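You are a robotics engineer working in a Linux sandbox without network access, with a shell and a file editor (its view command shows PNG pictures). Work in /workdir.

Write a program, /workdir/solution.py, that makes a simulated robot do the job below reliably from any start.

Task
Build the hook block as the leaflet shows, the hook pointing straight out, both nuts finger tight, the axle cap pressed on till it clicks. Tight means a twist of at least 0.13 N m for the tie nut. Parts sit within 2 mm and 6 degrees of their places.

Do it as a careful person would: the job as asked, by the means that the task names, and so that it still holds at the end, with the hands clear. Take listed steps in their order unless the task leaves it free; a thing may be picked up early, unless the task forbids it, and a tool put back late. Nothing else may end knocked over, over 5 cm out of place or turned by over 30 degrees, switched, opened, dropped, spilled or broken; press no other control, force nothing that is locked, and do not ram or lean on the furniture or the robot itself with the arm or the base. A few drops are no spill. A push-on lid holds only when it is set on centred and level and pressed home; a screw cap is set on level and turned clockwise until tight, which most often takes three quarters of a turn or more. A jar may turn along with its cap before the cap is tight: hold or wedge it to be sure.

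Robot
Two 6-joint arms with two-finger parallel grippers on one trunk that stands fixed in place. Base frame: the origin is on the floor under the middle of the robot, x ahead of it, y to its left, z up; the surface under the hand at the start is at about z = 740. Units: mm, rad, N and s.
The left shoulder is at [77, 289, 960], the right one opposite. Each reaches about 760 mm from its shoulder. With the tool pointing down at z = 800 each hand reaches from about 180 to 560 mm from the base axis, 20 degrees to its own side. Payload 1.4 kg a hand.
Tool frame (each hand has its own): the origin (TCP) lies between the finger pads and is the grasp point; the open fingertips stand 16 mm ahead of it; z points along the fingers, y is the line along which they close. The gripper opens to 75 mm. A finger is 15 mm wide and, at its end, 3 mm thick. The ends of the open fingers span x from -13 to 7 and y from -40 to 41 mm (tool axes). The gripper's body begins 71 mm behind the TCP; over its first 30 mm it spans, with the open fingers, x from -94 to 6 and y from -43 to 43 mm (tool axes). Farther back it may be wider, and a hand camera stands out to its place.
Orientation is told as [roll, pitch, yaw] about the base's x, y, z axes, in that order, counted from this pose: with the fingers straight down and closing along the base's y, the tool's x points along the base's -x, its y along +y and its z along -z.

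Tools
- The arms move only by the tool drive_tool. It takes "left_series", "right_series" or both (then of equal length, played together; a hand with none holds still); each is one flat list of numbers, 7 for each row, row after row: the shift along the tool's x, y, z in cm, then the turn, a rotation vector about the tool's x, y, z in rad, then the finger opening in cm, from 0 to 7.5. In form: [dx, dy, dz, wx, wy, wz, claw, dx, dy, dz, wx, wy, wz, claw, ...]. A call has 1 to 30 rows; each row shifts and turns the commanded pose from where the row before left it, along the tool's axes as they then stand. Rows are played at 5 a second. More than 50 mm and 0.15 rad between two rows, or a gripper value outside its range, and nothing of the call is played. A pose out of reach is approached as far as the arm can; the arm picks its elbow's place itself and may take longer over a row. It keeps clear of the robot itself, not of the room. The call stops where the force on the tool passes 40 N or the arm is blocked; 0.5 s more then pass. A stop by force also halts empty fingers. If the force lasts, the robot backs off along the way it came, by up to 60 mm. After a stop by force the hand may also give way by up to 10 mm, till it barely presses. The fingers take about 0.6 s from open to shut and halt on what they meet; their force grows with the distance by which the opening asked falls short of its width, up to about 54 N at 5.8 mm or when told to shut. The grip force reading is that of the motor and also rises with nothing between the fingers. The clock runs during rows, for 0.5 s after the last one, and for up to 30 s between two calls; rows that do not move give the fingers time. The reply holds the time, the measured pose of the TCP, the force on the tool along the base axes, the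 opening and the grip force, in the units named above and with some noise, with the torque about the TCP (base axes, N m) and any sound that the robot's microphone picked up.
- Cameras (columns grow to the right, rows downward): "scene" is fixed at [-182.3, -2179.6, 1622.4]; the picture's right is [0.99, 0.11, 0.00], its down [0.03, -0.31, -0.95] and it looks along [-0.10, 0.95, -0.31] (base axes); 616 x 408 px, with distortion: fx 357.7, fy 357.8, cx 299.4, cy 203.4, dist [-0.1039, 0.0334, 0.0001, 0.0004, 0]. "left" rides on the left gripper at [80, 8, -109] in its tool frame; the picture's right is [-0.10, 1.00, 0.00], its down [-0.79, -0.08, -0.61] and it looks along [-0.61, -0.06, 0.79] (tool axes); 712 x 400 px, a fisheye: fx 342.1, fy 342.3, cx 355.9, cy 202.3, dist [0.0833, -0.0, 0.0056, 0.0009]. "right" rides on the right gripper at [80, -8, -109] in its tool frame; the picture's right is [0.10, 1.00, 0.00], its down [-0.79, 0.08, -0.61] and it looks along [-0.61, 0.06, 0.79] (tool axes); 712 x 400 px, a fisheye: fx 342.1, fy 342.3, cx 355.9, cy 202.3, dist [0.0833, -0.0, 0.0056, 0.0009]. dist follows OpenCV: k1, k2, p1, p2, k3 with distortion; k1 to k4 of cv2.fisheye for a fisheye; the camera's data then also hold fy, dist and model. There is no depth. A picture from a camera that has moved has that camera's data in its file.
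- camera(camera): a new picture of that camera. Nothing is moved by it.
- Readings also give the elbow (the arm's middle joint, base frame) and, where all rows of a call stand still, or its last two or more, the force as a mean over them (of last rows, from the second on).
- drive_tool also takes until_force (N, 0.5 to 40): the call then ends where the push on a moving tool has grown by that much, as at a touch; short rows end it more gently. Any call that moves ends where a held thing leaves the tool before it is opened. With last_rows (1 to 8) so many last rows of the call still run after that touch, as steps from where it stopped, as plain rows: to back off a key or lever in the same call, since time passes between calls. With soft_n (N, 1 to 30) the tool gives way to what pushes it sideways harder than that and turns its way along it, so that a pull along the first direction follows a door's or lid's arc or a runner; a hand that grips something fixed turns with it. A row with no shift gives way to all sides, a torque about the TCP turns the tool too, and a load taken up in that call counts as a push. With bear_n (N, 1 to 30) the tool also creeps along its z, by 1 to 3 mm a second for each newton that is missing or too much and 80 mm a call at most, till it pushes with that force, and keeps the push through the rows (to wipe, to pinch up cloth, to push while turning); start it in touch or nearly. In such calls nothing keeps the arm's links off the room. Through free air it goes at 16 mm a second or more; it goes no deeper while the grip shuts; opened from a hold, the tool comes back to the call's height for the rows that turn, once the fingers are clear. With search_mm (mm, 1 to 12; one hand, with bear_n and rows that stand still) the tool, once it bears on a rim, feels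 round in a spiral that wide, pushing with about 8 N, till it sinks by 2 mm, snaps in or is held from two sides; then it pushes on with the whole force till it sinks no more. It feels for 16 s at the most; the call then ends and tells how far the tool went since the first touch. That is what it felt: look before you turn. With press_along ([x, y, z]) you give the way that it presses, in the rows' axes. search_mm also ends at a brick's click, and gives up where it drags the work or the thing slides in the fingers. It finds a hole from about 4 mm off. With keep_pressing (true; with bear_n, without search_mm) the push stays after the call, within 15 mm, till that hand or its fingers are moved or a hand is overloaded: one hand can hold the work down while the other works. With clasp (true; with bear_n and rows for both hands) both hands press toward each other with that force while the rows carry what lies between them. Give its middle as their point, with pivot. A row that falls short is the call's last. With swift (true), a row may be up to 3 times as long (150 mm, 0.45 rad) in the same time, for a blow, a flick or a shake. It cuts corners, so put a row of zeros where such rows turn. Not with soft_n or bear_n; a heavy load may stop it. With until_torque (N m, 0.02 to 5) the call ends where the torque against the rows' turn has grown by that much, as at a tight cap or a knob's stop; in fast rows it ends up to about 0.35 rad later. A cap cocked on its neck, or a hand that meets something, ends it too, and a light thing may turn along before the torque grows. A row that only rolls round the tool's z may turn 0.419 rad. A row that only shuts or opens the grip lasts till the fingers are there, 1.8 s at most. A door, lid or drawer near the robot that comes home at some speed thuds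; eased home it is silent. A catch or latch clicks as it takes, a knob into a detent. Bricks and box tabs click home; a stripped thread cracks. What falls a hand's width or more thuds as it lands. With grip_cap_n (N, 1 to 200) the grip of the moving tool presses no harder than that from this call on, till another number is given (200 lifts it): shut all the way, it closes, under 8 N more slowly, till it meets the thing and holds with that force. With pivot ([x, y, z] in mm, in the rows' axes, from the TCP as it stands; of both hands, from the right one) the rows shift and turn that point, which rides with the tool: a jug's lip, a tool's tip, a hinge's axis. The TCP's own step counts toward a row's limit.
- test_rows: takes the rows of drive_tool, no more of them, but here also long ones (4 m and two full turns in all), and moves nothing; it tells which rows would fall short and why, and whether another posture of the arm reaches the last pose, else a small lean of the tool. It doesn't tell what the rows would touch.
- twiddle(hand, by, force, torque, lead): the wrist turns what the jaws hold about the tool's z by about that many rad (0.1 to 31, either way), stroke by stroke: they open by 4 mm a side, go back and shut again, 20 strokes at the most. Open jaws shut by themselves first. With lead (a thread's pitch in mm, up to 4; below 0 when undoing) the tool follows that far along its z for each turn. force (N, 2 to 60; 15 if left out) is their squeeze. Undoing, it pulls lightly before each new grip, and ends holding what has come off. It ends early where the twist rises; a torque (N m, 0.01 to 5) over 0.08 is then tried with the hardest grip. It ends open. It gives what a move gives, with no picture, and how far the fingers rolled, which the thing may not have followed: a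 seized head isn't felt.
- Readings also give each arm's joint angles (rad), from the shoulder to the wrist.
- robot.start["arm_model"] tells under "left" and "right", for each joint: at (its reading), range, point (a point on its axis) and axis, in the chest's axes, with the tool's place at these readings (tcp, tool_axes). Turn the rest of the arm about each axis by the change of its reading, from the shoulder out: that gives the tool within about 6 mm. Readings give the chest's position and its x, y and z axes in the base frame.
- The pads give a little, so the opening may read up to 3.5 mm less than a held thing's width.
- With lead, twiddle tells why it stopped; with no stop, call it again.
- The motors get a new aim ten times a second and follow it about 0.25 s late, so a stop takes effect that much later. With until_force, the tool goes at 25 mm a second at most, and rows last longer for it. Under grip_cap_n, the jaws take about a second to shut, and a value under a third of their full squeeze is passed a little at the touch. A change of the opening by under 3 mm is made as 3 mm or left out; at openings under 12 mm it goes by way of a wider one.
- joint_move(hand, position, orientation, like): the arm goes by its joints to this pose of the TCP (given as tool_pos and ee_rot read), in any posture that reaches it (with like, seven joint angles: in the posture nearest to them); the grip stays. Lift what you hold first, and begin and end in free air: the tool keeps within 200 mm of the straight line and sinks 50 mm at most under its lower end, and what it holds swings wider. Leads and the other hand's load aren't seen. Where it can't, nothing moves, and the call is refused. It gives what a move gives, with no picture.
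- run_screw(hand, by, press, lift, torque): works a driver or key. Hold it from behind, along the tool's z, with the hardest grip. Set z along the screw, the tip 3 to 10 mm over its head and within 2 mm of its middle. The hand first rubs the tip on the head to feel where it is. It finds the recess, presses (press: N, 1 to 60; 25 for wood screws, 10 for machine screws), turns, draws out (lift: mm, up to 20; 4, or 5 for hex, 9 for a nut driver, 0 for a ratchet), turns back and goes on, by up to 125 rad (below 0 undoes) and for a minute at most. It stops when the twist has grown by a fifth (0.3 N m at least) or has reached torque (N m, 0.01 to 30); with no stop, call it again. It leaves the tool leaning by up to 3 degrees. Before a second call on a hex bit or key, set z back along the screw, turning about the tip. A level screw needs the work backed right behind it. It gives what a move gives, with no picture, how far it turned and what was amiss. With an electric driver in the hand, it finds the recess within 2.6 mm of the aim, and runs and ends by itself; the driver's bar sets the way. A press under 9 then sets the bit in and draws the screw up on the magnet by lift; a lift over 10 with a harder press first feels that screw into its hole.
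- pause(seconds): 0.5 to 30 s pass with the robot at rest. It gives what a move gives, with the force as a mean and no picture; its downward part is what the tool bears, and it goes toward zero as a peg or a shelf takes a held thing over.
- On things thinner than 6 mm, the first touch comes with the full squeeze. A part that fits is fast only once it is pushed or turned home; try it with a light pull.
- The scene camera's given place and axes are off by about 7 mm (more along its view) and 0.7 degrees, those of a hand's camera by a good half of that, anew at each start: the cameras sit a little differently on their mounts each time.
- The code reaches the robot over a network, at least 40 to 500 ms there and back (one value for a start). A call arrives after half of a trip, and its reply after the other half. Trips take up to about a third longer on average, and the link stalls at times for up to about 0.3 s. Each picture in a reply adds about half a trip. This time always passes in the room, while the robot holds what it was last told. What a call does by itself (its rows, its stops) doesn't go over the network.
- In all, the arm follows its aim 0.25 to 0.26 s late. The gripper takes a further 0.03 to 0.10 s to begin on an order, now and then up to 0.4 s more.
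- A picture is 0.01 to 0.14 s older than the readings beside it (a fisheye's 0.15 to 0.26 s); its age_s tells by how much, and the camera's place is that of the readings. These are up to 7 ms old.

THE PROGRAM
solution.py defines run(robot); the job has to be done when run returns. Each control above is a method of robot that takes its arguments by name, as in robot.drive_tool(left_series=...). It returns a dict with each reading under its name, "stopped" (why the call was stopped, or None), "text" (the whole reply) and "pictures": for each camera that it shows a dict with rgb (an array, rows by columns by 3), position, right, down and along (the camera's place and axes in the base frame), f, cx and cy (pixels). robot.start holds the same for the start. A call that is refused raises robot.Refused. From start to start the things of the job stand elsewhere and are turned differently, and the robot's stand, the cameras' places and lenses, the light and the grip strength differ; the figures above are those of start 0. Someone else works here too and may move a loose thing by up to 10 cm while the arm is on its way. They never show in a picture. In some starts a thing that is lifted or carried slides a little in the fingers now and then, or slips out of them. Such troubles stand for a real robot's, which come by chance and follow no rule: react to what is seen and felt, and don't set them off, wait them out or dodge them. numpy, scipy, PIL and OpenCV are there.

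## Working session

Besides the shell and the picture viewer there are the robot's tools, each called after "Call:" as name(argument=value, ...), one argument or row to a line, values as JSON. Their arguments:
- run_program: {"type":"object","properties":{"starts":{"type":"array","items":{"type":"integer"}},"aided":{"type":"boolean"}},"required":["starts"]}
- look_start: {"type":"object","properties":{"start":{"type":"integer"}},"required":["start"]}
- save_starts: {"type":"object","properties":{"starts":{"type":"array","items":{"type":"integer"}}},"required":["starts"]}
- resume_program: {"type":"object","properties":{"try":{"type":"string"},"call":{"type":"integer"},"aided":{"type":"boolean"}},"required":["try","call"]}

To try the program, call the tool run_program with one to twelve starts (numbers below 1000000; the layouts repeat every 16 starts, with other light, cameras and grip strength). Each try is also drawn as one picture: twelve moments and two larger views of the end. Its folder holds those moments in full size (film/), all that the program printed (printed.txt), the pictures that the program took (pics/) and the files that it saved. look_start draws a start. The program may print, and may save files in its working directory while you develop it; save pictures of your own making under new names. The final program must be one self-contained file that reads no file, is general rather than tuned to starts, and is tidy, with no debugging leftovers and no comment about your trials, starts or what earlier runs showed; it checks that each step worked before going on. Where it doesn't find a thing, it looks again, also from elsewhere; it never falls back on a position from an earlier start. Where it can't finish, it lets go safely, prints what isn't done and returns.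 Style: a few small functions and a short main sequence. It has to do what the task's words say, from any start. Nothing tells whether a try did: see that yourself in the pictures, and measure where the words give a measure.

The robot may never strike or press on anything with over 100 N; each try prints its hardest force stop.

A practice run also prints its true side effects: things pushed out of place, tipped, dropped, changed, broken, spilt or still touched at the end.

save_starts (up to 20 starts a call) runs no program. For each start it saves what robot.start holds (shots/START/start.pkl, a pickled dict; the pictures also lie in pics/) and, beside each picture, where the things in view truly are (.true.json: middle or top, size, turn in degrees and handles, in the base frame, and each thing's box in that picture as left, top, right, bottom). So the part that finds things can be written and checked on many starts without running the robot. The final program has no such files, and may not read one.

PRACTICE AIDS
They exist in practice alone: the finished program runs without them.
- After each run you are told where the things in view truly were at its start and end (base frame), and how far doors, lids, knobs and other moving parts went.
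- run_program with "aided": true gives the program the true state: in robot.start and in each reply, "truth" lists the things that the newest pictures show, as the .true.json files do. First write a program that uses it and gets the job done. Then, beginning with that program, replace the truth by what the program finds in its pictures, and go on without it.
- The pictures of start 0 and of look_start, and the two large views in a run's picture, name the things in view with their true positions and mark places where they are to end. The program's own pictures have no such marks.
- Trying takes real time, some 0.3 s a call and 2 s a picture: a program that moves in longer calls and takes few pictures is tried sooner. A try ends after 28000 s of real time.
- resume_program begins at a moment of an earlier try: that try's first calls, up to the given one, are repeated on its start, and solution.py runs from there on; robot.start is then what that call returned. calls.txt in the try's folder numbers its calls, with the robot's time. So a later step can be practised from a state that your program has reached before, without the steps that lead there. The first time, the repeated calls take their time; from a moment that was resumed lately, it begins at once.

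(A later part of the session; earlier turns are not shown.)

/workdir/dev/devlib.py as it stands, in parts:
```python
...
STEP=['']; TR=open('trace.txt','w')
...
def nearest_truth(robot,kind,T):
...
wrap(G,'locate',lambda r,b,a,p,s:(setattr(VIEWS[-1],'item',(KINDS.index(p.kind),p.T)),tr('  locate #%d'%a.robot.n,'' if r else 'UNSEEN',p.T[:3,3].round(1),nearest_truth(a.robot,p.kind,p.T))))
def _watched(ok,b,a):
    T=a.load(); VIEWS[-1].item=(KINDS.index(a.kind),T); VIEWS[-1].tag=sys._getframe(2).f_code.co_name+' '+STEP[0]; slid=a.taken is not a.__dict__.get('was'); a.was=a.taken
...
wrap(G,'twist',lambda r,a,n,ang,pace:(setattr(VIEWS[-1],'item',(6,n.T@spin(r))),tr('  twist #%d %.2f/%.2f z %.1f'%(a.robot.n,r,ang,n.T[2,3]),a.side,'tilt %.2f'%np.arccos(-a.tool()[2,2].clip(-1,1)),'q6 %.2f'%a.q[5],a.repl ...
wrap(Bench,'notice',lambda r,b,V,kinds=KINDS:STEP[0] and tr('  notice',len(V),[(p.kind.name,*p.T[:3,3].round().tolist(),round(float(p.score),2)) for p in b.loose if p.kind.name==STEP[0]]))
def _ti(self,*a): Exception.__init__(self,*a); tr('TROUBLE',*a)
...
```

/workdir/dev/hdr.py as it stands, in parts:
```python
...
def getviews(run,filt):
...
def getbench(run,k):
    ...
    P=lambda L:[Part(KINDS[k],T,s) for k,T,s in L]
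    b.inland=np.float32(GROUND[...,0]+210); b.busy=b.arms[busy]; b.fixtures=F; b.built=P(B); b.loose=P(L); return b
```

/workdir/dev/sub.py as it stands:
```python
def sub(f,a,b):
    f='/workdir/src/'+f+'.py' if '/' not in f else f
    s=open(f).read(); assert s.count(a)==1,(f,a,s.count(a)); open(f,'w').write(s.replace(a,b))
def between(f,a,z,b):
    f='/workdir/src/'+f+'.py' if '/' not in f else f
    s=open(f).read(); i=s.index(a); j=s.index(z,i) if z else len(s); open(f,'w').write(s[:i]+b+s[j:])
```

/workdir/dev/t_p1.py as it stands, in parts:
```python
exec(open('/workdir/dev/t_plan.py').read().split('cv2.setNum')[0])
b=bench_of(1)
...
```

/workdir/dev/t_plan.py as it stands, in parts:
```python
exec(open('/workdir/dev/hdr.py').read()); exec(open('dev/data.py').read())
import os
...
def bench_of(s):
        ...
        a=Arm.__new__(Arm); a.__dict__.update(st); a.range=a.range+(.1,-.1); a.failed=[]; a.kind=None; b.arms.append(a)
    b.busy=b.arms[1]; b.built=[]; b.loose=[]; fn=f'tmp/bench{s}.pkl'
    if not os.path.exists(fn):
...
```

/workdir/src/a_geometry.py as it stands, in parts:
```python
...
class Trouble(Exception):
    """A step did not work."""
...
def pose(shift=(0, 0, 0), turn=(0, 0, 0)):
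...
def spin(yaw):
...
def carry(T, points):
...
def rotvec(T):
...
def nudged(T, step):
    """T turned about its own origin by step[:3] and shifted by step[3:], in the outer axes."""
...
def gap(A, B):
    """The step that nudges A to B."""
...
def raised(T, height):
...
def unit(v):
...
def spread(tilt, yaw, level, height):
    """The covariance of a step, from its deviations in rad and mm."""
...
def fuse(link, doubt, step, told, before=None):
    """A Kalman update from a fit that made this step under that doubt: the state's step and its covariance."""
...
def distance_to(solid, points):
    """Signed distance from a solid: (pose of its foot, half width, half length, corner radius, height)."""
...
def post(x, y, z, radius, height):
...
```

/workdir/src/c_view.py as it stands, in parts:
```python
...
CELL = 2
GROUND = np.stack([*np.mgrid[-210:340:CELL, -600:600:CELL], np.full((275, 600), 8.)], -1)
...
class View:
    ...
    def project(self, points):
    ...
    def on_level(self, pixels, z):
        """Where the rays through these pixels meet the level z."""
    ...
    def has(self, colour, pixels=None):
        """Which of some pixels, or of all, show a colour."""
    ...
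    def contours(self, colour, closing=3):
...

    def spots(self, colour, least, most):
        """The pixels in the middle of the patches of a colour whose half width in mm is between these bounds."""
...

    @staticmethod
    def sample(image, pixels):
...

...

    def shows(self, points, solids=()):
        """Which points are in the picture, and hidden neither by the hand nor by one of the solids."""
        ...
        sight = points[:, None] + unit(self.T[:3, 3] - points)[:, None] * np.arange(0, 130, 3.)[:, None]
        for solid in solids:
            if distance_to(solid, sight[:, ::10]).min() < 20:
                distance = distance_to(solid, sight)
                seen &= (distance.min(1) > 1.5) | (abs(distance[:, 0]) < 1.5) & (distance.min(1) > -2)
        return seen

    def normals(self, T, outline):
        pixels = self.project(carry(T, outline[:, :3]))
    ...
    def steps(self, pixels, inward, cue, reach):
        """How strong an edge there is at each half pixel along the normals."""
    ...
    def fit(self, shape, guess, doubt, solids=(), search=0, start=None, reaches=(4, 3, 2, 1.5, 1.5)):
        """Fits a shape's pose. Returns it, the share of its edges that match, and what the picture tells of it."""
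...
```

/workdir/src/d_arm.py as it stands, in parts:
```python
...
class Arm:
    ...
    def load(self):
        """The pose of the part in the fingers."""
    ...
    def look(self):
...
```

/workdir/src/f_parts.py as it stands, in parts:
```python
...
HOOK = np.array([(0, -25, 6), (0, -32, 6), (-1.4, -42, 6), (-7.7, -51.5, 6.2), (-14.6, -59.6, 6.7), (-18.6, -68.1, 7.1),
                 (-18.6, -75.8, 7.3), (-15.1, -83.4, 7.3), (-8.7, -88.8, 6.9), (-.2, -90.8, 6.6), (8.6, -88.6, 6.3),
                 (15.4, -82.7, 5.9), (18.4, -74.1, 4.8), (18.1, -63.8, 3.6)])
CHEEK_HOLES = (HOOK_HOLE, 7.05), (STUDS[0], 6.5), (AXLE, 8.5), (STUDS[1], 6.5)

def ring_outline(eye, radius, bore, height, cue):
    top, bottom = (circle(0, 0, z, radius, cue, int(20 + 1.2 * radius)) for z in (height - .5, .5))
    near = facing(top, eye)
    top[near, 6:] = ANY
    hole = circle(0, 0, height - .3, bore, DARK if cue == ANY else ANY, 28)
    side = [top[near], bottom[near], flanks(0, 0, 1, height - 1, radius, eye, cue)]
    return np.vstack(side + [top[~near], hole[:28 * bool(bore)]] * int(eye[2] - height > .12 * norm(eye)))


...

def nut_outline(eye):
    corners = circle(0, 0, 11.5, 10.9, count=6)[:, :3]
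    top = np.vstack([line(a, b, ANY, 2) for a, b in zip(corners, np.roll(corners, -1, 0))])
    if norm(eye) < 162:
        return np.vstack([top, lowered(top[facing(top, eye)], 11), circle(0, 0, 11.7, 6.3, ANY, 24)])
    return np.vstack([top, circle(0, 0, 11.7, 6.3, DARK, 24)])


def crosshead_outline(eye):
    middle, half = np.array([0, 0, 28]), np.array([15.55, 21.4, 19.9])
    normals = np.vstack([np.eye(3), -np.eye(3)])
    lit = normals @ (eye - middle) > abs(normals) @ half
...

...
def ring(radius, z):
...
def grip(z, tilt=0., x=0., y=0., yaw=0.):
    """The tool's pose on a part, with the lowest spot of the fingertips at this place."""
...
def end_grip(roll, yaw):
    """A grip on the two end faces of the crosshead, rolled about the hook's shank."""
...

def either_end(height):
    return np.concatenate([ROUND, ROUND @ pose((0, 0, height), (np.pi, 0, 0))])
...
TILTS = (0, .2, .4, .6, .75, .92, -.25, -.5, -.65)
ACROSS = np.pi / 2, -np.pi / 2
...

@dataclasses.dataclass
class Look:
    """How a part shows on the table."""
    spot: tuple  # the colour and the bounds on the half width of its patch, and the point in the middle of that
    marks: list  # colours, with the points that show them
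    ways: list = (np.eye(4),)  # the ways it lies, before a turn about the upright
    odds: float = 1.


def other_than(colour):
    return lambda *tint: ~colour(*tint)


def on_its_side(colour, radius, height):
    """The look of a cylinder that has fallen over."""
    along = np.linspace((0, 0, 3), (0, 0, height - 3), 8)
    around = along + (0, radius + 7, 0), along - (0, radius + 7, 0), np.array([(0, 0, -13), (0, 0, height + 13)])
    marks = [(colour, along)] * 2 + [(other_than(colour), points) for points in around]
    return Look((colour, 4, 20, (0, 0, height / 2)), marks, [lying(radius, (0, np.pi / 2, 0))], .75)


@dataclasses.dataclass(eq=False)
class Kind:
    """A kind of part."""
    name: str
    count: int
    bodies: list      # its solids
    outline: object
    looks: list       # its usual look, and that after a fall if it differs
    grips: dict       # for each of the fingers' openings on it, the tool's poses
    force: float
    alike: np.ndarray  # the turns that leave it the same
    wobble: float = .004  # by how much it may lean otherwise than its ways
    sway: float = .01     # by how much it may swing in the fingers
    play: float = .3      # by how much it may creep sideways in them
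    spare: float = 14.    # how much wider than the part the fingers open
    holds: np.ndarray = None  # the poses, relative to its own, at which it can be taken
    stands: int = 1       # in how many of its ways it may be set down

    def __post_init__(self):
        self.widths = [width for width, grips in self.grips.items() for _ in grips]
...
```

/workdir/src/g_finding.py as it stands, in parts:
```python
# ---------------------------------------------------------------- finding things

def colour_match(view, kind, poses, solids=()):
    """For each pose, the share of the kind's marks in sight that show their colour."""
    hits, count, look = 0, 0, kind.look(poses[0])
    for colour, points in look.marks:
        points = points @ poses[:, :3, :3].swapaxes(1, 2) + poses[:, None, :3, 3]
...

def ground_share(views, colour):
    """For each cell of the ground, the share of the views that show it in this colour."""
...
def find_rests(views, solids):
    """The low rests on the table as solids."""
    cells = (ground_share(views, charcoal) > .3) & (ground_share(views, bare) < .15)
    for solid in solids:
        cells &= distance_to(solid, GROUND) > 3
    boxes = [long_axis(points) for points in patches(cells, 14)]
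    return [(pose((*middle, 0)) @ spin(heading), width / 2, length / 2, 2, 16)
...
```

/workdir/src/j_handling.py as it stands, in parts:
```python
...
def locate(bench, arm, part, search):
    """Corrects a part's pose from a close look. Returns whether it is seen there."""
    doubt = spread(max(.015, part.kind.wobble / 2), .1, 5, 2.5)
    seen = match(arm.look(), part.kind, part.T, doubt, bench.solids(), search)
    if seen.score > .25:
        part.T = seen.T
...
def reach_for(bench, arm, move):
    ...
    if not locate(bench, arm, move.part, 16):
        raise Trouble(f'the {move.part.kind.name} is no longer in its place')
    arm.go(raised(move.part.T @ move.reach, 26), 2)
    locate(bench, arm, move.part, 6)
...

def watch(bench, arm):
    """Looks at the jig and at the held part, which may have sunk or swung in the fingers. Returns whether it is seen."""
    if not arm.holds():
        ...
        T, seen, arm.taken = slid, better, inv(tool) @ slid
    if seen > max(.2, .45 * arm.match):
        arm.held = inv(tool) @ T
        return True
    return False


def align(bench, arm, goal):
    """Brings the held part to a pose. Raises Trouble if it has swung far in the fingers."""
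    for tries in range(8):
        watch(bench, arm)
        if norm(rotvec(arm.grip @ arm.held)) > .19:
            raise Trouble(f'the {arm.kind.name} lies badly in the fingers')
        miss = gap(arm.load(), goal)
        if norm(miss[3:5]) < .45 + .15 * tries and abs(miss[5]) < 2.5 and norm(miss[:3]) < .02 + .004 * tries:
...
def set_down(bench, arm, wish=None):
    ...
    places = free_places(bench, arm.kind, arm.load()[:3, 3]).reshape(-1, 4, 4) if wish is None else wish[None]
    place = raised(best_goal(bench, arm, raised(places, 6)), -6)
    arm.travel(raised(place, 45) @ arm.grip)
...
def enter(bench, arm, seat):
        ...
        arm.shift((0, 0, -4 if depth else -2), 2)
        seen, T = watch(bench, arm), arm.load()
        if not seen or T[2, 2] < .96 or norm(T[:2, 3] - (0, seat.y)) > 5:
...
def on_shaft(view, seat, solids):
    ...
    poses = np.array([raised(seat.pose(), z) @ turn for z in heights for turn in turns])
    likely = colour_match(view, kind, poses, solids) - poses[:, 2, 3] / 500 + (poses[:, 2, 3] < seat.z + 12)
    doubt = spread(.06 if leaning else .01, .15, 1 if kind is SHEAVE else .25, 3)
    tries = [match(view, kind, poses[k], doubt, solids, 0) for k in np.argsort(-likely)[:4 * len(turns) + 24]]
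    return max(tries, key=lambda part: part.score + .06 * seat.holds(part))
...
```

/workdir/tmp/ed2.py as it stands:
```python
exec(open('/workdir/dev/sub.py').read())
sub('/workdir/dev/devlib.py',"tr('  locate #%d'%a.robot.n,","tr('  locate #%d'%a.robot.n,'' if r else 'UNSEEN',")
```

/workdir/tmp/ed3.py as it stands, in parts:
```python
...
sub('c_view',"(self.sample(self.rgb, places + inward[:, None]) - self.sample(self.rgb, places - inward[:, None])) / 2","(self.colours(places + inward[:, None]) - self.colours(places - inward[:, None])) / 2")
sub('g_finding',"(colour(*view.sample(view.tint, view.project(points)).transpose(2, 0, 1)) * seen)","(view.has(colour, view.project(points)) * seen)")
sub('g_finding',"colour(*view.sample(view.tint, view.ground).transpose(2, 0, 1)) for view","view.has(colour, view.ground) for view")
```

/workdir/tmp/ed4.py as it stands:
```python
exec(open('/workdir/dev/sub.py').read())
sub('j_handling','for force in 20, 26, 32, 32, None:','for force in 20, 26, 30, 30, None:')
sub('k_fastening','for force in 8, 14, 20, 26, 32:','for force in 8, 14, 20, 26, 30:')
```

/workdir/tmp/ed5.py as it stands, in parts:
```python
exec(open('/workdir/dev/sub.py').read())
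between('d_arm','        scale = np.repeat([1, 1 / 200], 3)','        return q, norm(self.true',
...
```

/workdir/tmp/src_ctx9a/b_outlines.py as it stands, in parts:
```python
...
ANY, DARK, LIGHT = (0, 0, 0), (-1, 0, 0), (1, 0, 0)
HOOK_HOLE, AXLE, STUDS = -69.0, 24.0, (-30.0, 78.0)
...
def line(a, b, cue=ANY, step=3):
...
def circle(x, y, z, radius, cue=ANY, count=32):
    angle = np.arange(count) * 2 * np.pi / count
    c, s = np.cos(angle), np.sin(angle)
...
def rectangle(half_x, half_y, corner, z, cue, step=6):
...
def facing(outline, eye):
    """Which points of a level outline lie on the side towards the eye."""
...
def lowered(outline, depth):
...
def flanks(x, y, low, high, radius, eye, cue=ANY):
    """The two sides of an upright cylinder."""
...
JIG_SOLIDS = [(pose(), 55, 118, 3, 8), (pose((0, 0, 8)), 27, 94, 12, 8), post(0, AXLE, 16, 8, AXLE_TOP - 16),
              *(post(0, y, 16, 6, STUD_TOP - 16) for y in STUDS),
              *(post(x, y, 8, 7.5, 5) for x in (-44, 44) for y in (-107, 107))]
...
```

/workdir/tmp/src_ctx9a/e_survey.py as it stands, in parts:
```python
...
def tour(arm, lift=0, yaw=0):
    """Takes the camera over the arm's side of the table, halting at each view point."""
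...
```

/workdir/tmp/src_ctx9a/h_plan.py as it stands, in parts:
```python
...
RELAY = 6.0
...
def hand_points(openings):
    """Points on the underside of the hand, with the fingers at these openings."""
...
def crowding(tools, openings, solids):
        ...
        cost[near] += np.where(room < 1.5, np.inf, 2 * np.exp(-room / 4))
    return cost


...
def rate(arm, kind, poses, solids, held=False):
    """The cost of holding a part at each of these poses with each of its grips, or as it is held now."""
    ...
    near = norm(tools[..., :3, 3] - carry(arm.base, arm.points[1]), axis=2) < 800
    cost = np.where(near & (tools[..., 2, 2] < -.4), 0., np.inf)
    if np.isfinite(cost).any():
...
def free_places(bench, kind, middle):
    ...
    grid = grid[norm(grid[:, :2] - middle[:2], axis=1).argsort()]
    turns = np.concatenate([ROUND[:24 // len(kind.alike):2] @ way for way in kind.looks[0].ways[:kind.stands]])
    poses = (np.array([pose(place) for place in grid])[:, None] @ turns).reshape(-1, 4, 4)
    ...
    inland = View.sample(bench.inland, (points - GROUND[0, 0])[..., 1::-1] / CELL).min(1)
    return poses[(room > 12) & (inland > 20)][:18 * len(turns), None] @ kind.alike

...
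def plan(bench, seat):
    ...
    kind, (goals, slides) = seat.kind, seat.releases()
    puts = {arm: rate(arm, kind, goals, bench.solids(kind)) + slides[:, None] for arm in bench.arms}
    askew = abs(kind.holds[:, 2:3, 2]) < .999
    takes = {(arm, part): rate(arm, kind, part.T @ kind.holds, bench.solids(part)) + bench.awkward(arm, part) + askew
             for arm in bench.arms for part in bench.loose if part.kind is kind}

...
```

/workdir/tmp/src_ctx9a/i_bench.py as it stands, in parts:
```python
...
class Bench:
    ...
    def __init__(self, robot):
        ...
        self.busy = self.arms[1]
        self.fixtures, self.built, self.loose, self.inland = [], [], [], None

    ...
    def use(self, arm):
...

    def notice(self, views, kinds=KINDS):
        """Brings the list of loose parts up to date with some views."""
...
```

View /workdir/tmp/a.png

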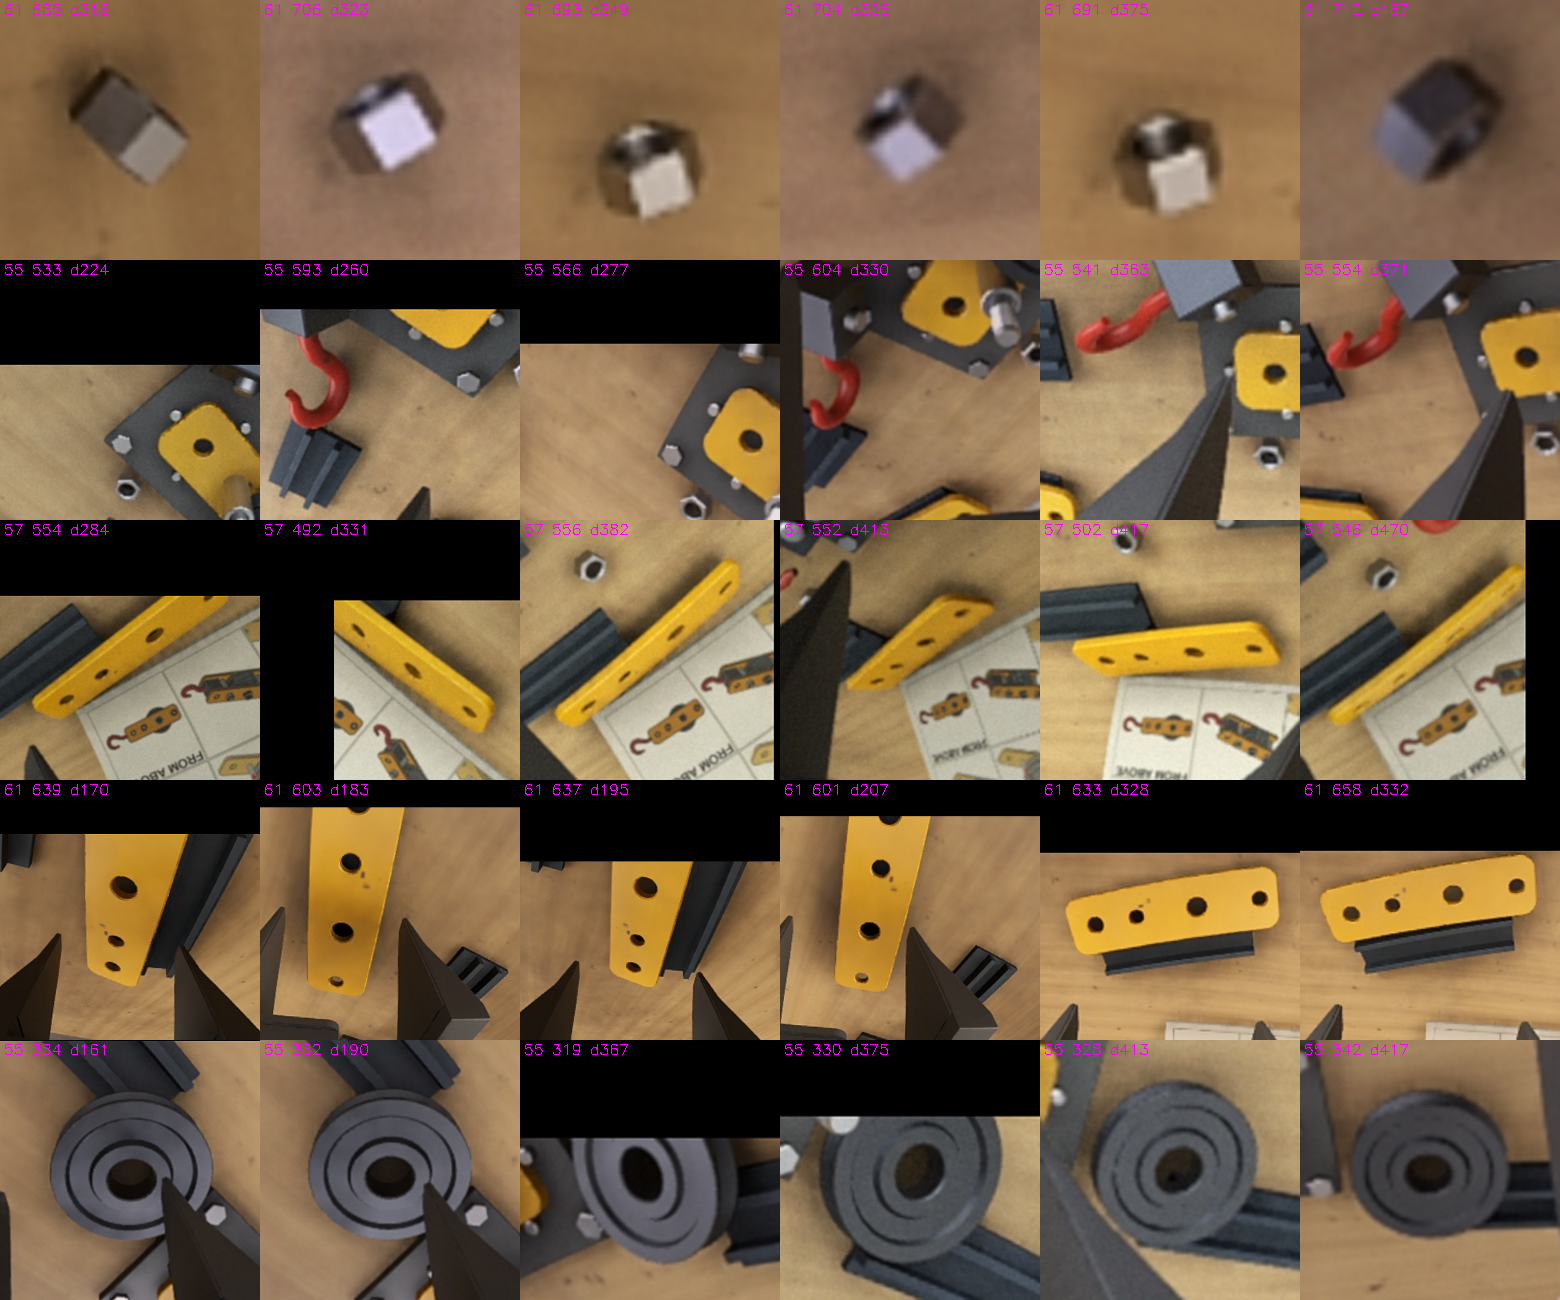

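```bash
cd /workdir; cp -r src tmp/src_ctx9b; cat > tmp/ed6.py <<'E'
exec(open('/workdir/dev/sub.py').read())
# ---- outlines
sub('f_parts','''def ring_outline(eye, radius, bore, height, cue):
    top, bottom = (circle(0, 0, z, radius, cue, int(20 + 1.2 * radius)) for z in (height - .5, .5))
    near = facing(top, eye)
    top[near, 6:] = ANY
    hole = circle(0, 0, height - .3, bore, DARK if cue == ANY else ANY, 28)
    side = [top[near], bottom[near], flanks(0, 0, 1, height - 1, radius, eye, cue)]
    return np.vstack(side + [top[~near], hole[:28 * bool(bore)]] * int(eye[2] - height > .12 * norm(eye)))
''','''def flip(height):
    return pose((0, 0, height), (np.pi, 0, 0))


def from_either_end(outline, height):
    """The outline of a part whose ends are alike, from that of its upper end."""
    def seen(eye):
        T = np.eye(4) if eye[2] > height / 2 else flip(height)
        points = outline(carry(T, eye))
        return np.hstack([carry(T, points[:, :3]), points[:, 3:6] @ T[:3, :3].T, points[:, 6:]])
    return seen


def ring_outline(radius, bore, height, cue):
    def outline(eye):
        top, bottom = (circle(0, 0, z, radius, cue, int(20 + 1.2 * radius)) for z in (height - .5, .5))
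        near = facing(top, eye)
        top[near, 6:] = ANY
        hole = circle(0, 0, height - .3, bore, DARK, 28 * bool(bore))
        side = [top[near], bottom[near], flanks(0, 0, 1, height - 1, radius, eye, cue)]
        return np.vstack(side + [top[~near], hole] * int(eye[2] - height > .12 * norm(eye)))
    return from_either_end(outline, height)
''')
between('f_parts','def nut_outline','def crosshead_outline','''def nut_outline(eye):
    corners = circle(0, 0, 11.5, 10.9, count=6)[:, :3]
    top = np.vstack([line(a, b, ANY, 2) for a, b in zip(corners, np.roll(corners, -1, 0))])
    near, hole = top[facing(top, eye)], circle(0, 0, 11.7, 6.3, ANY if norm(eye) < 162 else DARK, 24)
    if eye[2] < .6 * norm(eye):
        ridges = [line(corner, corner - (0, 0, 11), ANY, 1.5) for corner in corners if corner @ unit(eye * (1, 1, 0)) > -5]
        return np.vstack([lowered(near, 11), *ridges, *([top, hole] if eye[2] > .25 * norm(eye) else [near])])
    return np.vstack([top, hole] + [lowered(near, 11)] * int(norm(eye) < 162))


''')
between('f_parts','def either_end','TILTS =','''def either_end(turns, height):
    return np.concatenate([turns, turns @ flip(height)])


def lying(height, turn=(0, 0, 0), anchor=(0, 0, 0)):
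    """How a part lies: turned so, with a point of it at this height."""
    return pose((0, 0, height), turn) @ pose(-np.array(anchor))


def hook_ways(*ways):
    return [lying(height, Rotation.from_euler('yx', (roll, dip)).as_matrix(), (0, 0, 28)) for height, roll, dip in ways]


''')
between('f_parts','@dataclasses.dataclass\nclass Look',None,'''@dataclasses.dataclass
class Look:
    """How a part shows on the table."""
    spot: tuple  # the colour and the bounds on the half width of its patch, and the point in the middle of that
    marks: list  # colours, with the points that show them
    ways: list = (np.eye(4),)  # the ways it lies, before a turn about the upright
    wobble: float = .004       # by how much it may lean otherwise than its ways
    odds: float = 1.

    def doubt(self):
        """How far a first guess at its pose may be off."""
        return spread(self.wobble, .2, 6, .3 + 20 * self.wobble)

    def and_leaning(self, *ways):
        """This look, and that of the part when it has come to lie on something."""
        colour, least, most, middle = self.spot
        return [self, Look((colour, least * .6, most, middle), self.marks, ways, .15, .9)]

    def and_lying(self, radius, height, turn=0.):
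        """This look of a round part, and that of the part when it has fallen over."""
        colour, way = self.spot[0], lying(radius, (0, np.pi / 2, 0), (0, 0, height / 2)) @ spin(turn)
        along = np.linspace((3 - height / 2, 0, 2 * radius), (height / 2 - 3, 0, 2 * radius), 8)
        around = circle(0, 0, 0, 1, count=12)[:, :3] * (height / 2 + 13, radius + 11, 0) + (0, 0, radius)
        marks = [(colour, carry(inv(way), along)), (other_than(colour), carry(inv(way), around))]
        return [self, Look((colour, 3, 20, carry(inv(way), (0, 0, 1.6 * radius))), marks, [way], odds=.9)]


def other_than(colour):
    return lambda *tint: ~colour(*tint)


@dataclasses.dataclass(eq=False)
class Kind:
    """A kind of part."""
    name: str
    count: int
    bodies: list      # its solids
    outline: object
    looks: list       # its usual look, and that after a fall if it differs
    grips: dict       # for each of the fingers' openings on it, the tool's poses
    force: float
    alike: np.ndarray  # the turns that leave it the same
    sway: float = .01  # by how much it may swing in the fingers
    play: float = .3   # by how much it may creep sideways in them
    spare: float = 14.  # how much wider than the part the fingers open
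    holds: np.ndarray = None  # the poses, relative to its own, at which it can be taken
    stands: list = (np.eye(4),)  # the ways in which it may be set down
    rough: list = ()  # openings and grips that only serve to move it to a better place

    def __post_init__(self):
        pairs = [(width, grip) for width, grips in self.grips.items() for grip in grips]
        self.exact = np.arange(len(pairs) + len(self.rough)) < len(pairs)
        self.widths, self.grips = map(np.array, zip(*pairs, *self.rough))
        self.holds = self.alike if self.holds is None else self.holds
        self.top = self.bodies[0][0][2, 3] + self.bodies[0][4]

    def solids(self, T):
        return [(T @ body[0], *body[1:]) for body in self.bodies]

    def turned(self, way):
        """All the different turns about the upright of a way to lie."""
        return ROUND[:24 // len(self.alike) if way[2, 2] == 1 else 24] @ way


def toppling(name, radius, height, outline, looks, grips, force, alike, rough=()):
    """A kind of round part of which there are two. One that has fallen over is turned and stood up in steps."""
    way = looks[1].ways[0]
    rough = [*rough, *((width, inv(way) @ grip(z, tilt, yaw=yaw)) for width, yaw in ((2 * radius, 0), (height, np.pi / 2))
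                       for z, tilt in ((0, 0), (0, .4), (0, .75), (5, 0)))]
    return Kind(name, 2, [post(0, 0, 0, radius, height)], outline, looks, grips, force, alike,
                holds=either_end(alike, height), stands=[np.eye(4), way], rough=rough)


WASHER = Kind('washer', 3, [post(0, 0, 0, 19, 3)], washer_outline,
              [Look((white, 11, 26, (0, 0, 3)),
                    [(white, ring(11.5, 3)), (white, ring(16.5, 3)), (other_than(white), ring(24, 3))],
                    [lying(0), lying(16), lying(5, (.25, 0, 0)), lying(10, (.55, 0, 0))], .15)],
              {38: [grip(z, tilt) for z in (0, -4) for tilt in TILTS]}, 50, ROUND, .05)
BUSH = toppling('bush', 12, 16, ring_outline(11.8, 8.45, 16, ANY),
                Look((bronze, 7, 22, (0, 0, 8)), [(bronze, ring(10, 16)), (bronze, ring(9, 7))]).and_lying(12, 16),
                {24: [grip(0, tilt) for tilt in TILTS]}, 40, ROUND)
SHEAVE = Kind('sheave', 2, [post(0, 0, 0, 42, 16)], sheave_outline,
              Look((grey, 35, 56, (0, 0, 12)), [(grey, ring(37, 16)), (grey, ring(24, 16))])
              .and_leaning(lying(16), lying(6, (.14, 0, 0)), lying(12, (.3, 0, 0))),
              {32.5: [grip(9, tilt, -4 * np.clip(tilt / .3, -1, 1), y) for y in (25, -25) for tilt in (0, .2, .4, .55, -.2)]},
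              60, ROUND, sway=.08, play=4, spare=9)
SPACER = toppling('spacer', 10, 42, ring_outline(9.9, 6.4, 42, ANY),
                  Look((grey, 6, 19, (0, 0, 42)), [(grey, ring(8.3, 42)), (dark, ring(2, 42))]).and_lying(10, 42),
                  {20: [grip(22, tilt) for tilt in TILTS]}, 40, ROUND)
HOOK_RESTS = hook_ways((28.6, 0, .25), (18, 1.57, -.15), (18, -1.57, -.15), (36.5, 0, 0), (28.6, np.pi, .25))
CROSSHEAD = Kind('crosshead', 1, [(pose((0, 0, 7.5)), 16, 22, 1, 41), post(0, 0, 0, 7, 56),
                                  (pose((0, -36, 22)), 6, 15, 1, 12), post(0, -73, 21, 25, 14)], crosshead_outline,
                 Look((scarlet, 13, 36, (0, -68, 28)),
                      [(scarlet, np.c_[HOOK[4:, :2], [28] * 10]), *((dark, ring(12, z) * (1, 1.4, 1)) for z in (17, 39))],
                      HOOK_RESTS, .15)
                 .and_leaning(*hook_ways(*((30 + 20 * dip, k * np.pi / 4, dip) for k in range(8) for dip in (-.1, .35)))),
                 {32: [grip(26, tilt, y=y, yaw=yaw) for yaw, y in zip(ACROSS, (-16, -11)) for tilt in (0, .2, .4, .6, -.25)],
                  44: [end_grip(side * roll, yaw) for yaw in (0, np.pi) for side in (1, -1) for roll in (.8, 1.57, 2.35)]},
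                 60, ROUND[:1], .2, 1.2, stands=HOOK_RESTS[:3])
CHEEK = Kind('drilled cheek', 1, [(pose(), 27, 94, 12, 8)], cheek_outline,
             Look((yellow, 18, 40, (0, 0, 8)),
                  [(yellow, rectangle(20, 84, 8, 8, ANY, 20)[:, :3]), (dark, np.array([(0, y, 8) for y, _ in CHEEK_HOLES]))],
                  [lying(0), lying(16)])
             .and_leaning(*(lying(10, side * np.array(turn)) for side in (1, -1) for turn in ((.1, 0, 0), (0, .35, 0)))),
             {54: [grip(0, tilt, yaw=yaw) for yaw in ACROSS for tilt in (0, .2, .4, .6, .75)]}, 60, ROUND[:1], sway=.05, spare=20,
             holds=np.array([pose((0, 0, -18 * abs(roll)), (0, roll, 0)) for roll in (0, .15, -.15, .3, -.3)]),
             rough=[(21, grip(2, tilt, x, AXLE, yaw)) for x in (16, -16) for yaw in ACROSS for tilt in (0, .3)])
NUT = toppling('nut', 11, 12, from_either_end(nut_outline, 12),
               Look((grey, 6, 17, (0, 0, 12)), [(grey, ring(8, 12))]).and_lying(9.5, 12, np.pi / 2),
               {19: [grip(0, tilt) for tilt in TILTS]}, 25, ROUND[::4], [(22, grip(0, tilt, yaw=np.pi / 2)) for tilt in (.92, -.65)])
CAP = Kind('axle cap', 1, [post(0, 0, 0, 13, 13)], ring_outline(12.8, 0, 12.5, DARK),
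           [Look((charcoal, 8, 21, (0, 0, 12)), [(charcoal, ring(9, 13)), (charcoal, ring(3, 13))])],
           {26: [grip(0, tilt) for tilt in TILTS]}, 25, ROUND)
HOOK_END = dataclasses.replace(CROSSHEAD, grips={49: [grip(20, tilt, -1.3, -73, yaw) for yaw in ACROSS for tilt in TILTS]})
KINDS = WASHER, BUSH, SHEAVE, SPACER, CROSSHEAD, CHEEK, NUT, CAP


@dataclasses.dataclass(eq=False)
class Part:
    """A part that has been seen: where it is, how well it matched, in which view and with which look."""
    kind: Kind
    T: np.ndarray
    score: float = 0.
    view: View = None
    look: Look = None

    def __post_init__(self):
        self.look = self.look or self.kind.looks[-1 if abs(self.T[2, 2]) < .5 else 0]

    def solids(self):
        return self.kind.solids(self.T)

    def middle(self):
        return carry(self.T, self.look.spot[3])

    def same_as(self, other):
        return self.kind is other.kind and norm(self.middle() - other.middle()) < .6 * self.kind.widths[0] + 4


''')
sub('b_outlines','angle = np.arange(count) * 2 * np.pi / count','angle = np.linspace(0, 2 * np.pi, count, False)')
# ---- finding
between('g_finding','def colour_match','def ground_share','''def colour_match(view, look, poses, solids=()):
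    """For each pose, the share of a look's marks in sight that show their colour."""
    hits, count = 0, 0
    for colour, points in look.marks:
        points = points @ poses[:, :3, :3].swapaxes(1, 2) + poses[:, None, :3, 3]
        seen = view.shows(points.reshape(-1, 3), solids).reshape(len(poses), -1)
        hits += (view.has(colour, view.project(points)) * seen).mean(1)
        count += seen.mean(1)
    return look.odds * hits / (count + .05 * len(look.marks))


def match(view, guess, doubt, solids=(), search=5):
    """A part fitted to a view."""
    T, edges, _ = view.fit(guess.kind.outline, guess.T, doubt, solids, search)
    return Part(guess.kind, T, edges * colour_match(view, guess.look, T[None], solids)[0], view, guess.look)


def sightings(view, kind, look, solids, areas):
    """What in a view might be a part of this kind with this look."""
    colour, least, most, middle = look.spot
    for pixel in view.spots(colour, least, most, areas):
        tries = []
        for way in look.ways:
            poses = kind.turned(way)
            centres = poses[:, :3, :3] @ middle + poses[:, :3, 3]
            place = view.on_level(pixel, centres[0, 2])
            poses[:, :3, 3] += place - centres
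            shares = colour_match(view, look, poses)
            if shares.max() > .4 and view.shows(place[None], solids)[0]:
                best = np.argsort(-shares)[:2] if np.ptp(shares) > .25 else range(0, len(poses), 2)
                tries += [match(view, Part(kind, poses[k], look=look), look.doubt(), solids) for k in best]
        yield from sorted(tries, key=lambda part: -part.score)[:2]


def agreed(part, views, solids):
    """A sighting refined in the views that have it nearest. Its score is how well the best three match."""
    views = [view for view in views if view.shows(part.middle()[None], solids)[0]]
    T, doubt, scores = part.T, part.look.doubt(), []
    for view in sorted(views, key=lambda view: (view is not part.view, norm(view.T[:3, 3] - part.middle())))[:5]:
        wider = doubt + spread(.01, .01, (norm(view.T[:3, 3] - part.middle()) / 220) ** 2, 1)
        fitted, edges, told = view.fit(part.kind.outline, T, wider, solids, 6)
        scores.append(edges * colour_match(view, part.look, fitted[None], solids)[0])
        if scores[-1] > .3:
            step, doubt = fuse(doubt, wider, gap(T, fitted), told)
            T = nudged(T, step)
    best = sorted(scores)[-3:]
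    return dataclasses.replace(part, T=T, score=sum(best) / (len(best) + .2))


def vacant(solids):
    """Which cells of the ground these solids leave free."""
    return np.all([distance_to(solid, GROUND) > 3 for solid in solids], axis=0)


def find_parts(views, solids, lost=None, areas=(True,)):
    """The parts that the views show, the surest first. One of the lost kind may have fallen."""
    seen = [part for view in views for kind in KINDS for look in kind.looks[:2 if kind is lost else 1]
            for part in sightings(view, kind, look, solids, areas if kind is lost else (True,)) if part.score > .3]
    tried = []
    for part in sorted(seen, key=lambda part: -part.score):
        if sum(other.same_as(part) and other.look is part.look for other in tried) < 3:
            tried.append(agreed(part, views, solids))
    found = []
    for part in sorted(tried, key=lambda part: -part.score):
        thick = [solid for other in found if WASHER not in (other.kind, part.kind) for solid in other.solids()]
        if part.score > SURE and not any(map(part.same_as, found)) and part.view.shows(part.middle()[None], thick)[0]:
            found.append(part)
    return found


def gone(part, views, solids):
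    """Whether the views show a part's place, and none of them shows the part there."""
    points = carry(part.T, np.vstack([points for _, points in part.look.marks]))
    scores = [match(view, part, part.look.doubt(), solids).score for view in views
              if norm(view.T[:3, 3] - part.middle()) < 400 and view.shows(points, solids).mean() > .7]
    return bool(scores) and max(scores) < .25


''')
sub('g_finding','''finding things

''','''finding things

SURE = .33


''')
sub('g_finding','''    cells = (ground_share(views, charcoal) > .3) & (ground_share(views, bare) < .15)
    for solid in solids:
        cells &= distance_to(solid, GROUND) > 3
''','''    cells = (ground_share(views, charcoal) > .3) & (ground_share(views, bare) < .15) & vacant(solids)
''')
between('c_view','    def spots','    @staticmethod','''    def spots(self, colour, least, most, areas):
        """The pixels in the middle of the patches of a colour, within any of some areas of the ground,
        whose half width in mm is between these bounds."""
        mask, middles = np.zeros_like(self.free), set()
        for contour in self.contours(colour, 5):
            small = np.ptp(self.on_level(contour[:, 0], 8), axis=0).max() < 2.5 * most + 20
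            cv2.drawContours(mask, [cv2.convexHull(contour) if small else contour], 0, 1, -1)
        for area in areas:
            depth = CELL * cv2.distanceTransform(self.sample(mask, self.ground) * area, cv2.DIST_L2, 5)
            count, labels = cv2.connectedComponents(np.uint8(depth > least))
            cores = (labels == k for k in range(1, count))
            middles |= {tuple(GROUND[core].mean(0)) for core in cores if depth[core].max() < most}
        return [self.project(middle) for middle in sorted(middles)]

''')
# ---- bench
sub('i_bench',"self.fixtures, self.built, self.loose, self.inland = [], [], [], None","self.fixtures, self.built, self.loose, self.doubted, self.inland = [], [], [], [], None")
between('i_bench','    def notice',None,'''    def notice(self, views, lost=None):
        """Brings the list of loose parts up to date. Sightings where a close look found nothing count for less."""
        solids = self.block() + self.fixtures[:1]
        placed = [Part(CHEEK, pose((0, 0, 8))), *self.built]
        found = [part for part in find_parts(views, solids, lost, (True, vacant(JIG_SOLIDS + self.fixtures)))
                 if not any(map(part.same_as, placed))]
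        for part in found:
            part.score *= .7 ** sum(map(part.same_as, self.doubted))
        kept = [part for part in self.loose if not any(map(part.same_as, found)) and not gone(part, views, solids)]
        ranked = sorted(found + kept, key=lambda part: -part.score)
        self.loose = [part for kind in KINDS for part in [part for part in ranked if part.kind is kind][:self.left(kind)]]

    def left(self, kind):
        return kind.count - sum(part.kind is kind for part in self.built)

    def known(self, kind, least=SURE):
        return sum(part.kind is kind and part.score > least for part in self.loose)

    def search(self, kind):
        """Looks over the table, from ever new places, until all parts of this kind are known, or at least one."""
        for lift, yaw in (0, 0), (-60, .9), (-60, -.9):
            for arm in sorted(self.arms, key=lambda arm: arm is not self.busy):
                if self.known(kind) == self.left(kind):
                    return
                self.notice([self.use(arm).look() for _ in tour(self.use(arm), lift, yaw)], kind)
            if self.known(kind):
                return
        if not self.known(kind, 0):
            raise Trouble(f'no {kind.name} was found')


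''')
# ---- plan
between('h_plan','    for solid in solids:\n        near','    return cost\n','''    for solid in solids:
        close = np.flatnonzero(distance_to(solid, tools[:, :3, 3]) < 150)
        for near in np.array_split(close, len(close) // 200 + 1):
            points = hand_points(openings) @ tools[near, :3, :3].swapaxes(1, 2) + tools[near, None, :3, 3] + (0, 0, 3)
            room = distance_to(solid, points).min(1)
            cost[near] += np.where(room < 1.5, np.inf, 2 * np.exp(-room / 4))
''')
sub('h_plan',"    cost = np.where(near & (tools[..., 2, 2] < -.4), 0., np.inf)","    cost = np.where(near & (tools[..., 2, 2] < -.4) & (abs(tools[..., 2, 1]) < .6), 0., np.inf)")
sub('h_plan',"    turns = np.concatenate([ROUND[:24 // len(kind.alike):2] @ way for way in kind.looks[0].ways[:kind.stands]])","    turns = np.concatenate([kind.turned(way)[::2] for way in kind.stands])")
sub('h_plan',"[:18 * len(turns), None] @ kind.alike","[:min(18 * len(turns), 3000 // len(kind.alike)), None] @ kind.alike")
sub('h_plan',"""    puts = {arm: rate(arm, kind, goals, bench.solids(kind)) + slides[:, None] for arm in bench.arms}
""","""    puts = {arm: np.where(kind.exact, rate(arm, kind, goals, bench.solids(kind)) + slides[:, None], np.inf)
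            for arm in bench.arms}
""")
sub('h_plan',"""bench.awkward(arm, part) + askew
             for arm""","""bench.awkward(arm, part) + askew
             + 6 * ~kind.exact for arm""")
sub('h_plan',"for arm in bench.arms for part in bench.loose if part.kind is kind}","for arm in bench.arms for part in parts}")
sub('h_plan',"    askew = abs(kind.holds","""    parts = [part for part in bench.loose if part.kind is kind and part.score > SURE * bool(bench.known(kind))]
    askew = abs(kind.holds""")
# ---- handling
between('j_handling','    doubt = spread(max(.015, part.kind','    if seen.score > .25','''    seen = match(arm.look(), part, spread(max(.015, part.look.wobble / 2), .1, 5, 2.5), bench.solids(), search)
''')
sub('j_handling',"""16):
        raise Trouble(f'the {move""","""16):
        bench.doubted.append(move.part)
        raise Trouble(f'the {move""")
sub('j_handling',"likely = colour_match(view, kind, poses, solids)","likely = colour_match(view, kind.looks[0], poses, solids)")
sub('j_handling',"match(view, kind, poses[k], doubt, solids, 0)","match(view, Part(kind, poses[k]), doubt, solids, 0)")
sub('j_handling',"""    place = raised(best_goal(bench, arm, raised(places, 6)), -6)""","""    place = raised(best_goal(bench, arm, raised(places, 6), -RELAY * places[:, 2, 2]), -6)""")
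sub('j_handling','''def watch(bench, arm):
    """Looks at the jig and at the held part, which may have sunk or swung in the fingers. Returns whether it is seen."""''','''def watch(bench, arm, most=.19):
    """Looks at the jig and at the held part, which may have sunk or swung a little. Returns whether it is seen."""''')
sub('j_handling','''    if seen > max(.2, .45 * arm.match):
        arm.held = inv(tool) @ T
        return True
    return False
''','''    if seen < max(.2, .45 * arm.match):
        return False
    arm.held = inv(tool) @ T
    if norm(rotvec(arm.grip @ arm.held)) > most:
        raise Trouble(f'the {arm.kind.name} lies badly in the fingers')
    return True
''')
sub('j_handling','''    """Brings the held part to a pose. Raises Trouble if it has swung far in the fingers."""
    for tries in range(8):
        watch(bench, arm)
        if norm(rotvec(arm.grip @ arm.held)) > .19:
            raise Trouble(f'the {arm.kind.name} lies badly in the fingers')
''','''    """Brings the held part to a pose."""
    for tries in range(8):
        watch(bench, arm)
''')
sub('j_handling',"seen, T = watch(bench, arm), arm.load()","seen, T = watch(bench, arm, .4), arm.load()")
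# ---- dev
sub('/workdir/dev/devlib.py',"lambda r,b,V,kinds=KINDS:STEP[0]","lambda r,b,V,lost=None:STEP[0]")
sub('/workdir/dev/devlib.py',"(p.kind.name,*p.T[:3,3].round().tolist(),round(float(p.score),2)) for p in b.loose if p.kind.name==STEP[0]]","(*p.T[:3,3].round().tolist(),round(float(p.score),2),nearest_truth(b.busy.robot,p.kind,p.T)) for p in b.loose if p.kind.name==STEP[0]]")
sub('/workdir/dev/devlib.py',"def _watched(ok,b,a):","def _watched(ok,b,a,*x):")
sub('/workdir/dev/devlib.py',"b.inland=np.float32","b.doubted=[]; b.inland=np.float32")
sub('/workdir/dev/hdr.py',"b.inland=np.float32","b.doubted=[]; b.inland=np.float32")
sub('/workdir/dev/t_plan.py',"b.built=[]; b.loose=[];","b.built=[]; b.loose=[]; b.doubted=[];")
E
python3 tmp/ed6.py; cat > dev/t_fall.py <<'E'
exec(open('/workdir/dev/hdr.py').read())
from multiprocessing import Pool
CASES=[('036_start38',7,SPACER,440,999),('041_start50',8,SPACER,364,385),('041_start51',7,SPACER,442,670),('041_start62',8,SPACER,390,412),('041_start61',11,NUT,672,712),('041_start61',12,NUT,741,830),
('041_start55',9,CROSSHEAD,527,613),('041_start57',10,CHEEK,490,572),('041_start61',10,CHEEK,618,636),('041_start61',10,CHEEK,647,660),('041_start55',5,SHEAVE,305,380),('041_start53',2,SHEAVE,125,192),('041_start61',9,CROSSHEAD,392,450)]
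exec(open('dev/cases.txt').read())
def one(c):
    run,k,kind,a,z=CASES[c]; b=getbench(run,k); LOG,_=pickle.load(open(f'runs/{run}/log.pkl','rb')); out='%d %s %s'%(c,run,kind.name)
    J=[np.array([*t['centre'][:2],740.]) for l in LOG for t in l[4].get('truth',[]) if t['name']=='studded cheek'][0]
    V=list(getviews(run,lambda d:a<d['n']<z and d['tag'].startswith('look'))); key=kind.name.split()[-1]
    tr={(tuple(np.array(t['centre'])-J),t['tilt']) for v in V for t in v.truth or [] if (t['name'].split()[-1]==key or t['name'].split()[0]==key in('crosshead','spacer')) and t['name']!='studded cheek'}
    out+=' true '+' '.join('%d,%d,%d/t%d'%(*p,t) for p,t in tr); t0=time.process_time(); area=(True,vacant(JIG_SOLIDS+b.fixtures)); n=0
    for i in range(0,min(len(V)-5,36),6):
        P=[p for p in find_parts(V[i:i+6],b.block()+b.fixtures[:1],kind,area) if p.kind is kind and not any(map(p.same_as,[Part(CHEEK,pose((0,0,8)))]+b.built))]; o=[]; n+=1
        for p in P:
            cen=carry(p.T,(-1.8,-40,28) if kind is CROSSHEAD else (0,0,kind.bodies[0][4]/2)); q,t=min(tr,key=lambda x:norm(cen-x[0])); e=norm(cen-q)
            o.append(('%d e%.0f t%.0f/%d'%(100*p.score,e,np.degrees(np.arccos(p.T[2,2])),t) if e<25 else 'F%d@%d,%d'%(100*p.score,*cen[:2]))+'*'*(p.look is not kind.looks[0]))
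        out+='\n    %s: '%V[i].side[0]+', '.join(o) if i==0 else ' | %s: '%V[i].side[0]+', '.join(o)
    return out+' cpu %.0f'%((time.process_time()-t0)/max(n,1))
cv2.setNumThreads(1)
if __name__=='__main__':
    for o in Pool(2).imap(one,eval(sys.argv[1]) if len(sys.argv)>1 else range(len(CASES))): print(o,flush=True)
E
touch dev/cases.txt; python3 - <<'E'
import pickle
LOG,V=pickle.load(open('/workdir/runs/041_start50/log.pkl','rb')); print([(v['n'],v['tag']) for v in V if 360<v['n']<390])
E
```

```text
[(369, 'inspect spacer'), (371, 'inspect spacer'), (373, 'inspect spacer'), (375, 'search spacer'), (377, 'search spacer'), (379, 'search spacer'), (381, 'search spacer'), (383, 'search spacer'), (385, 'search spacer')]
```

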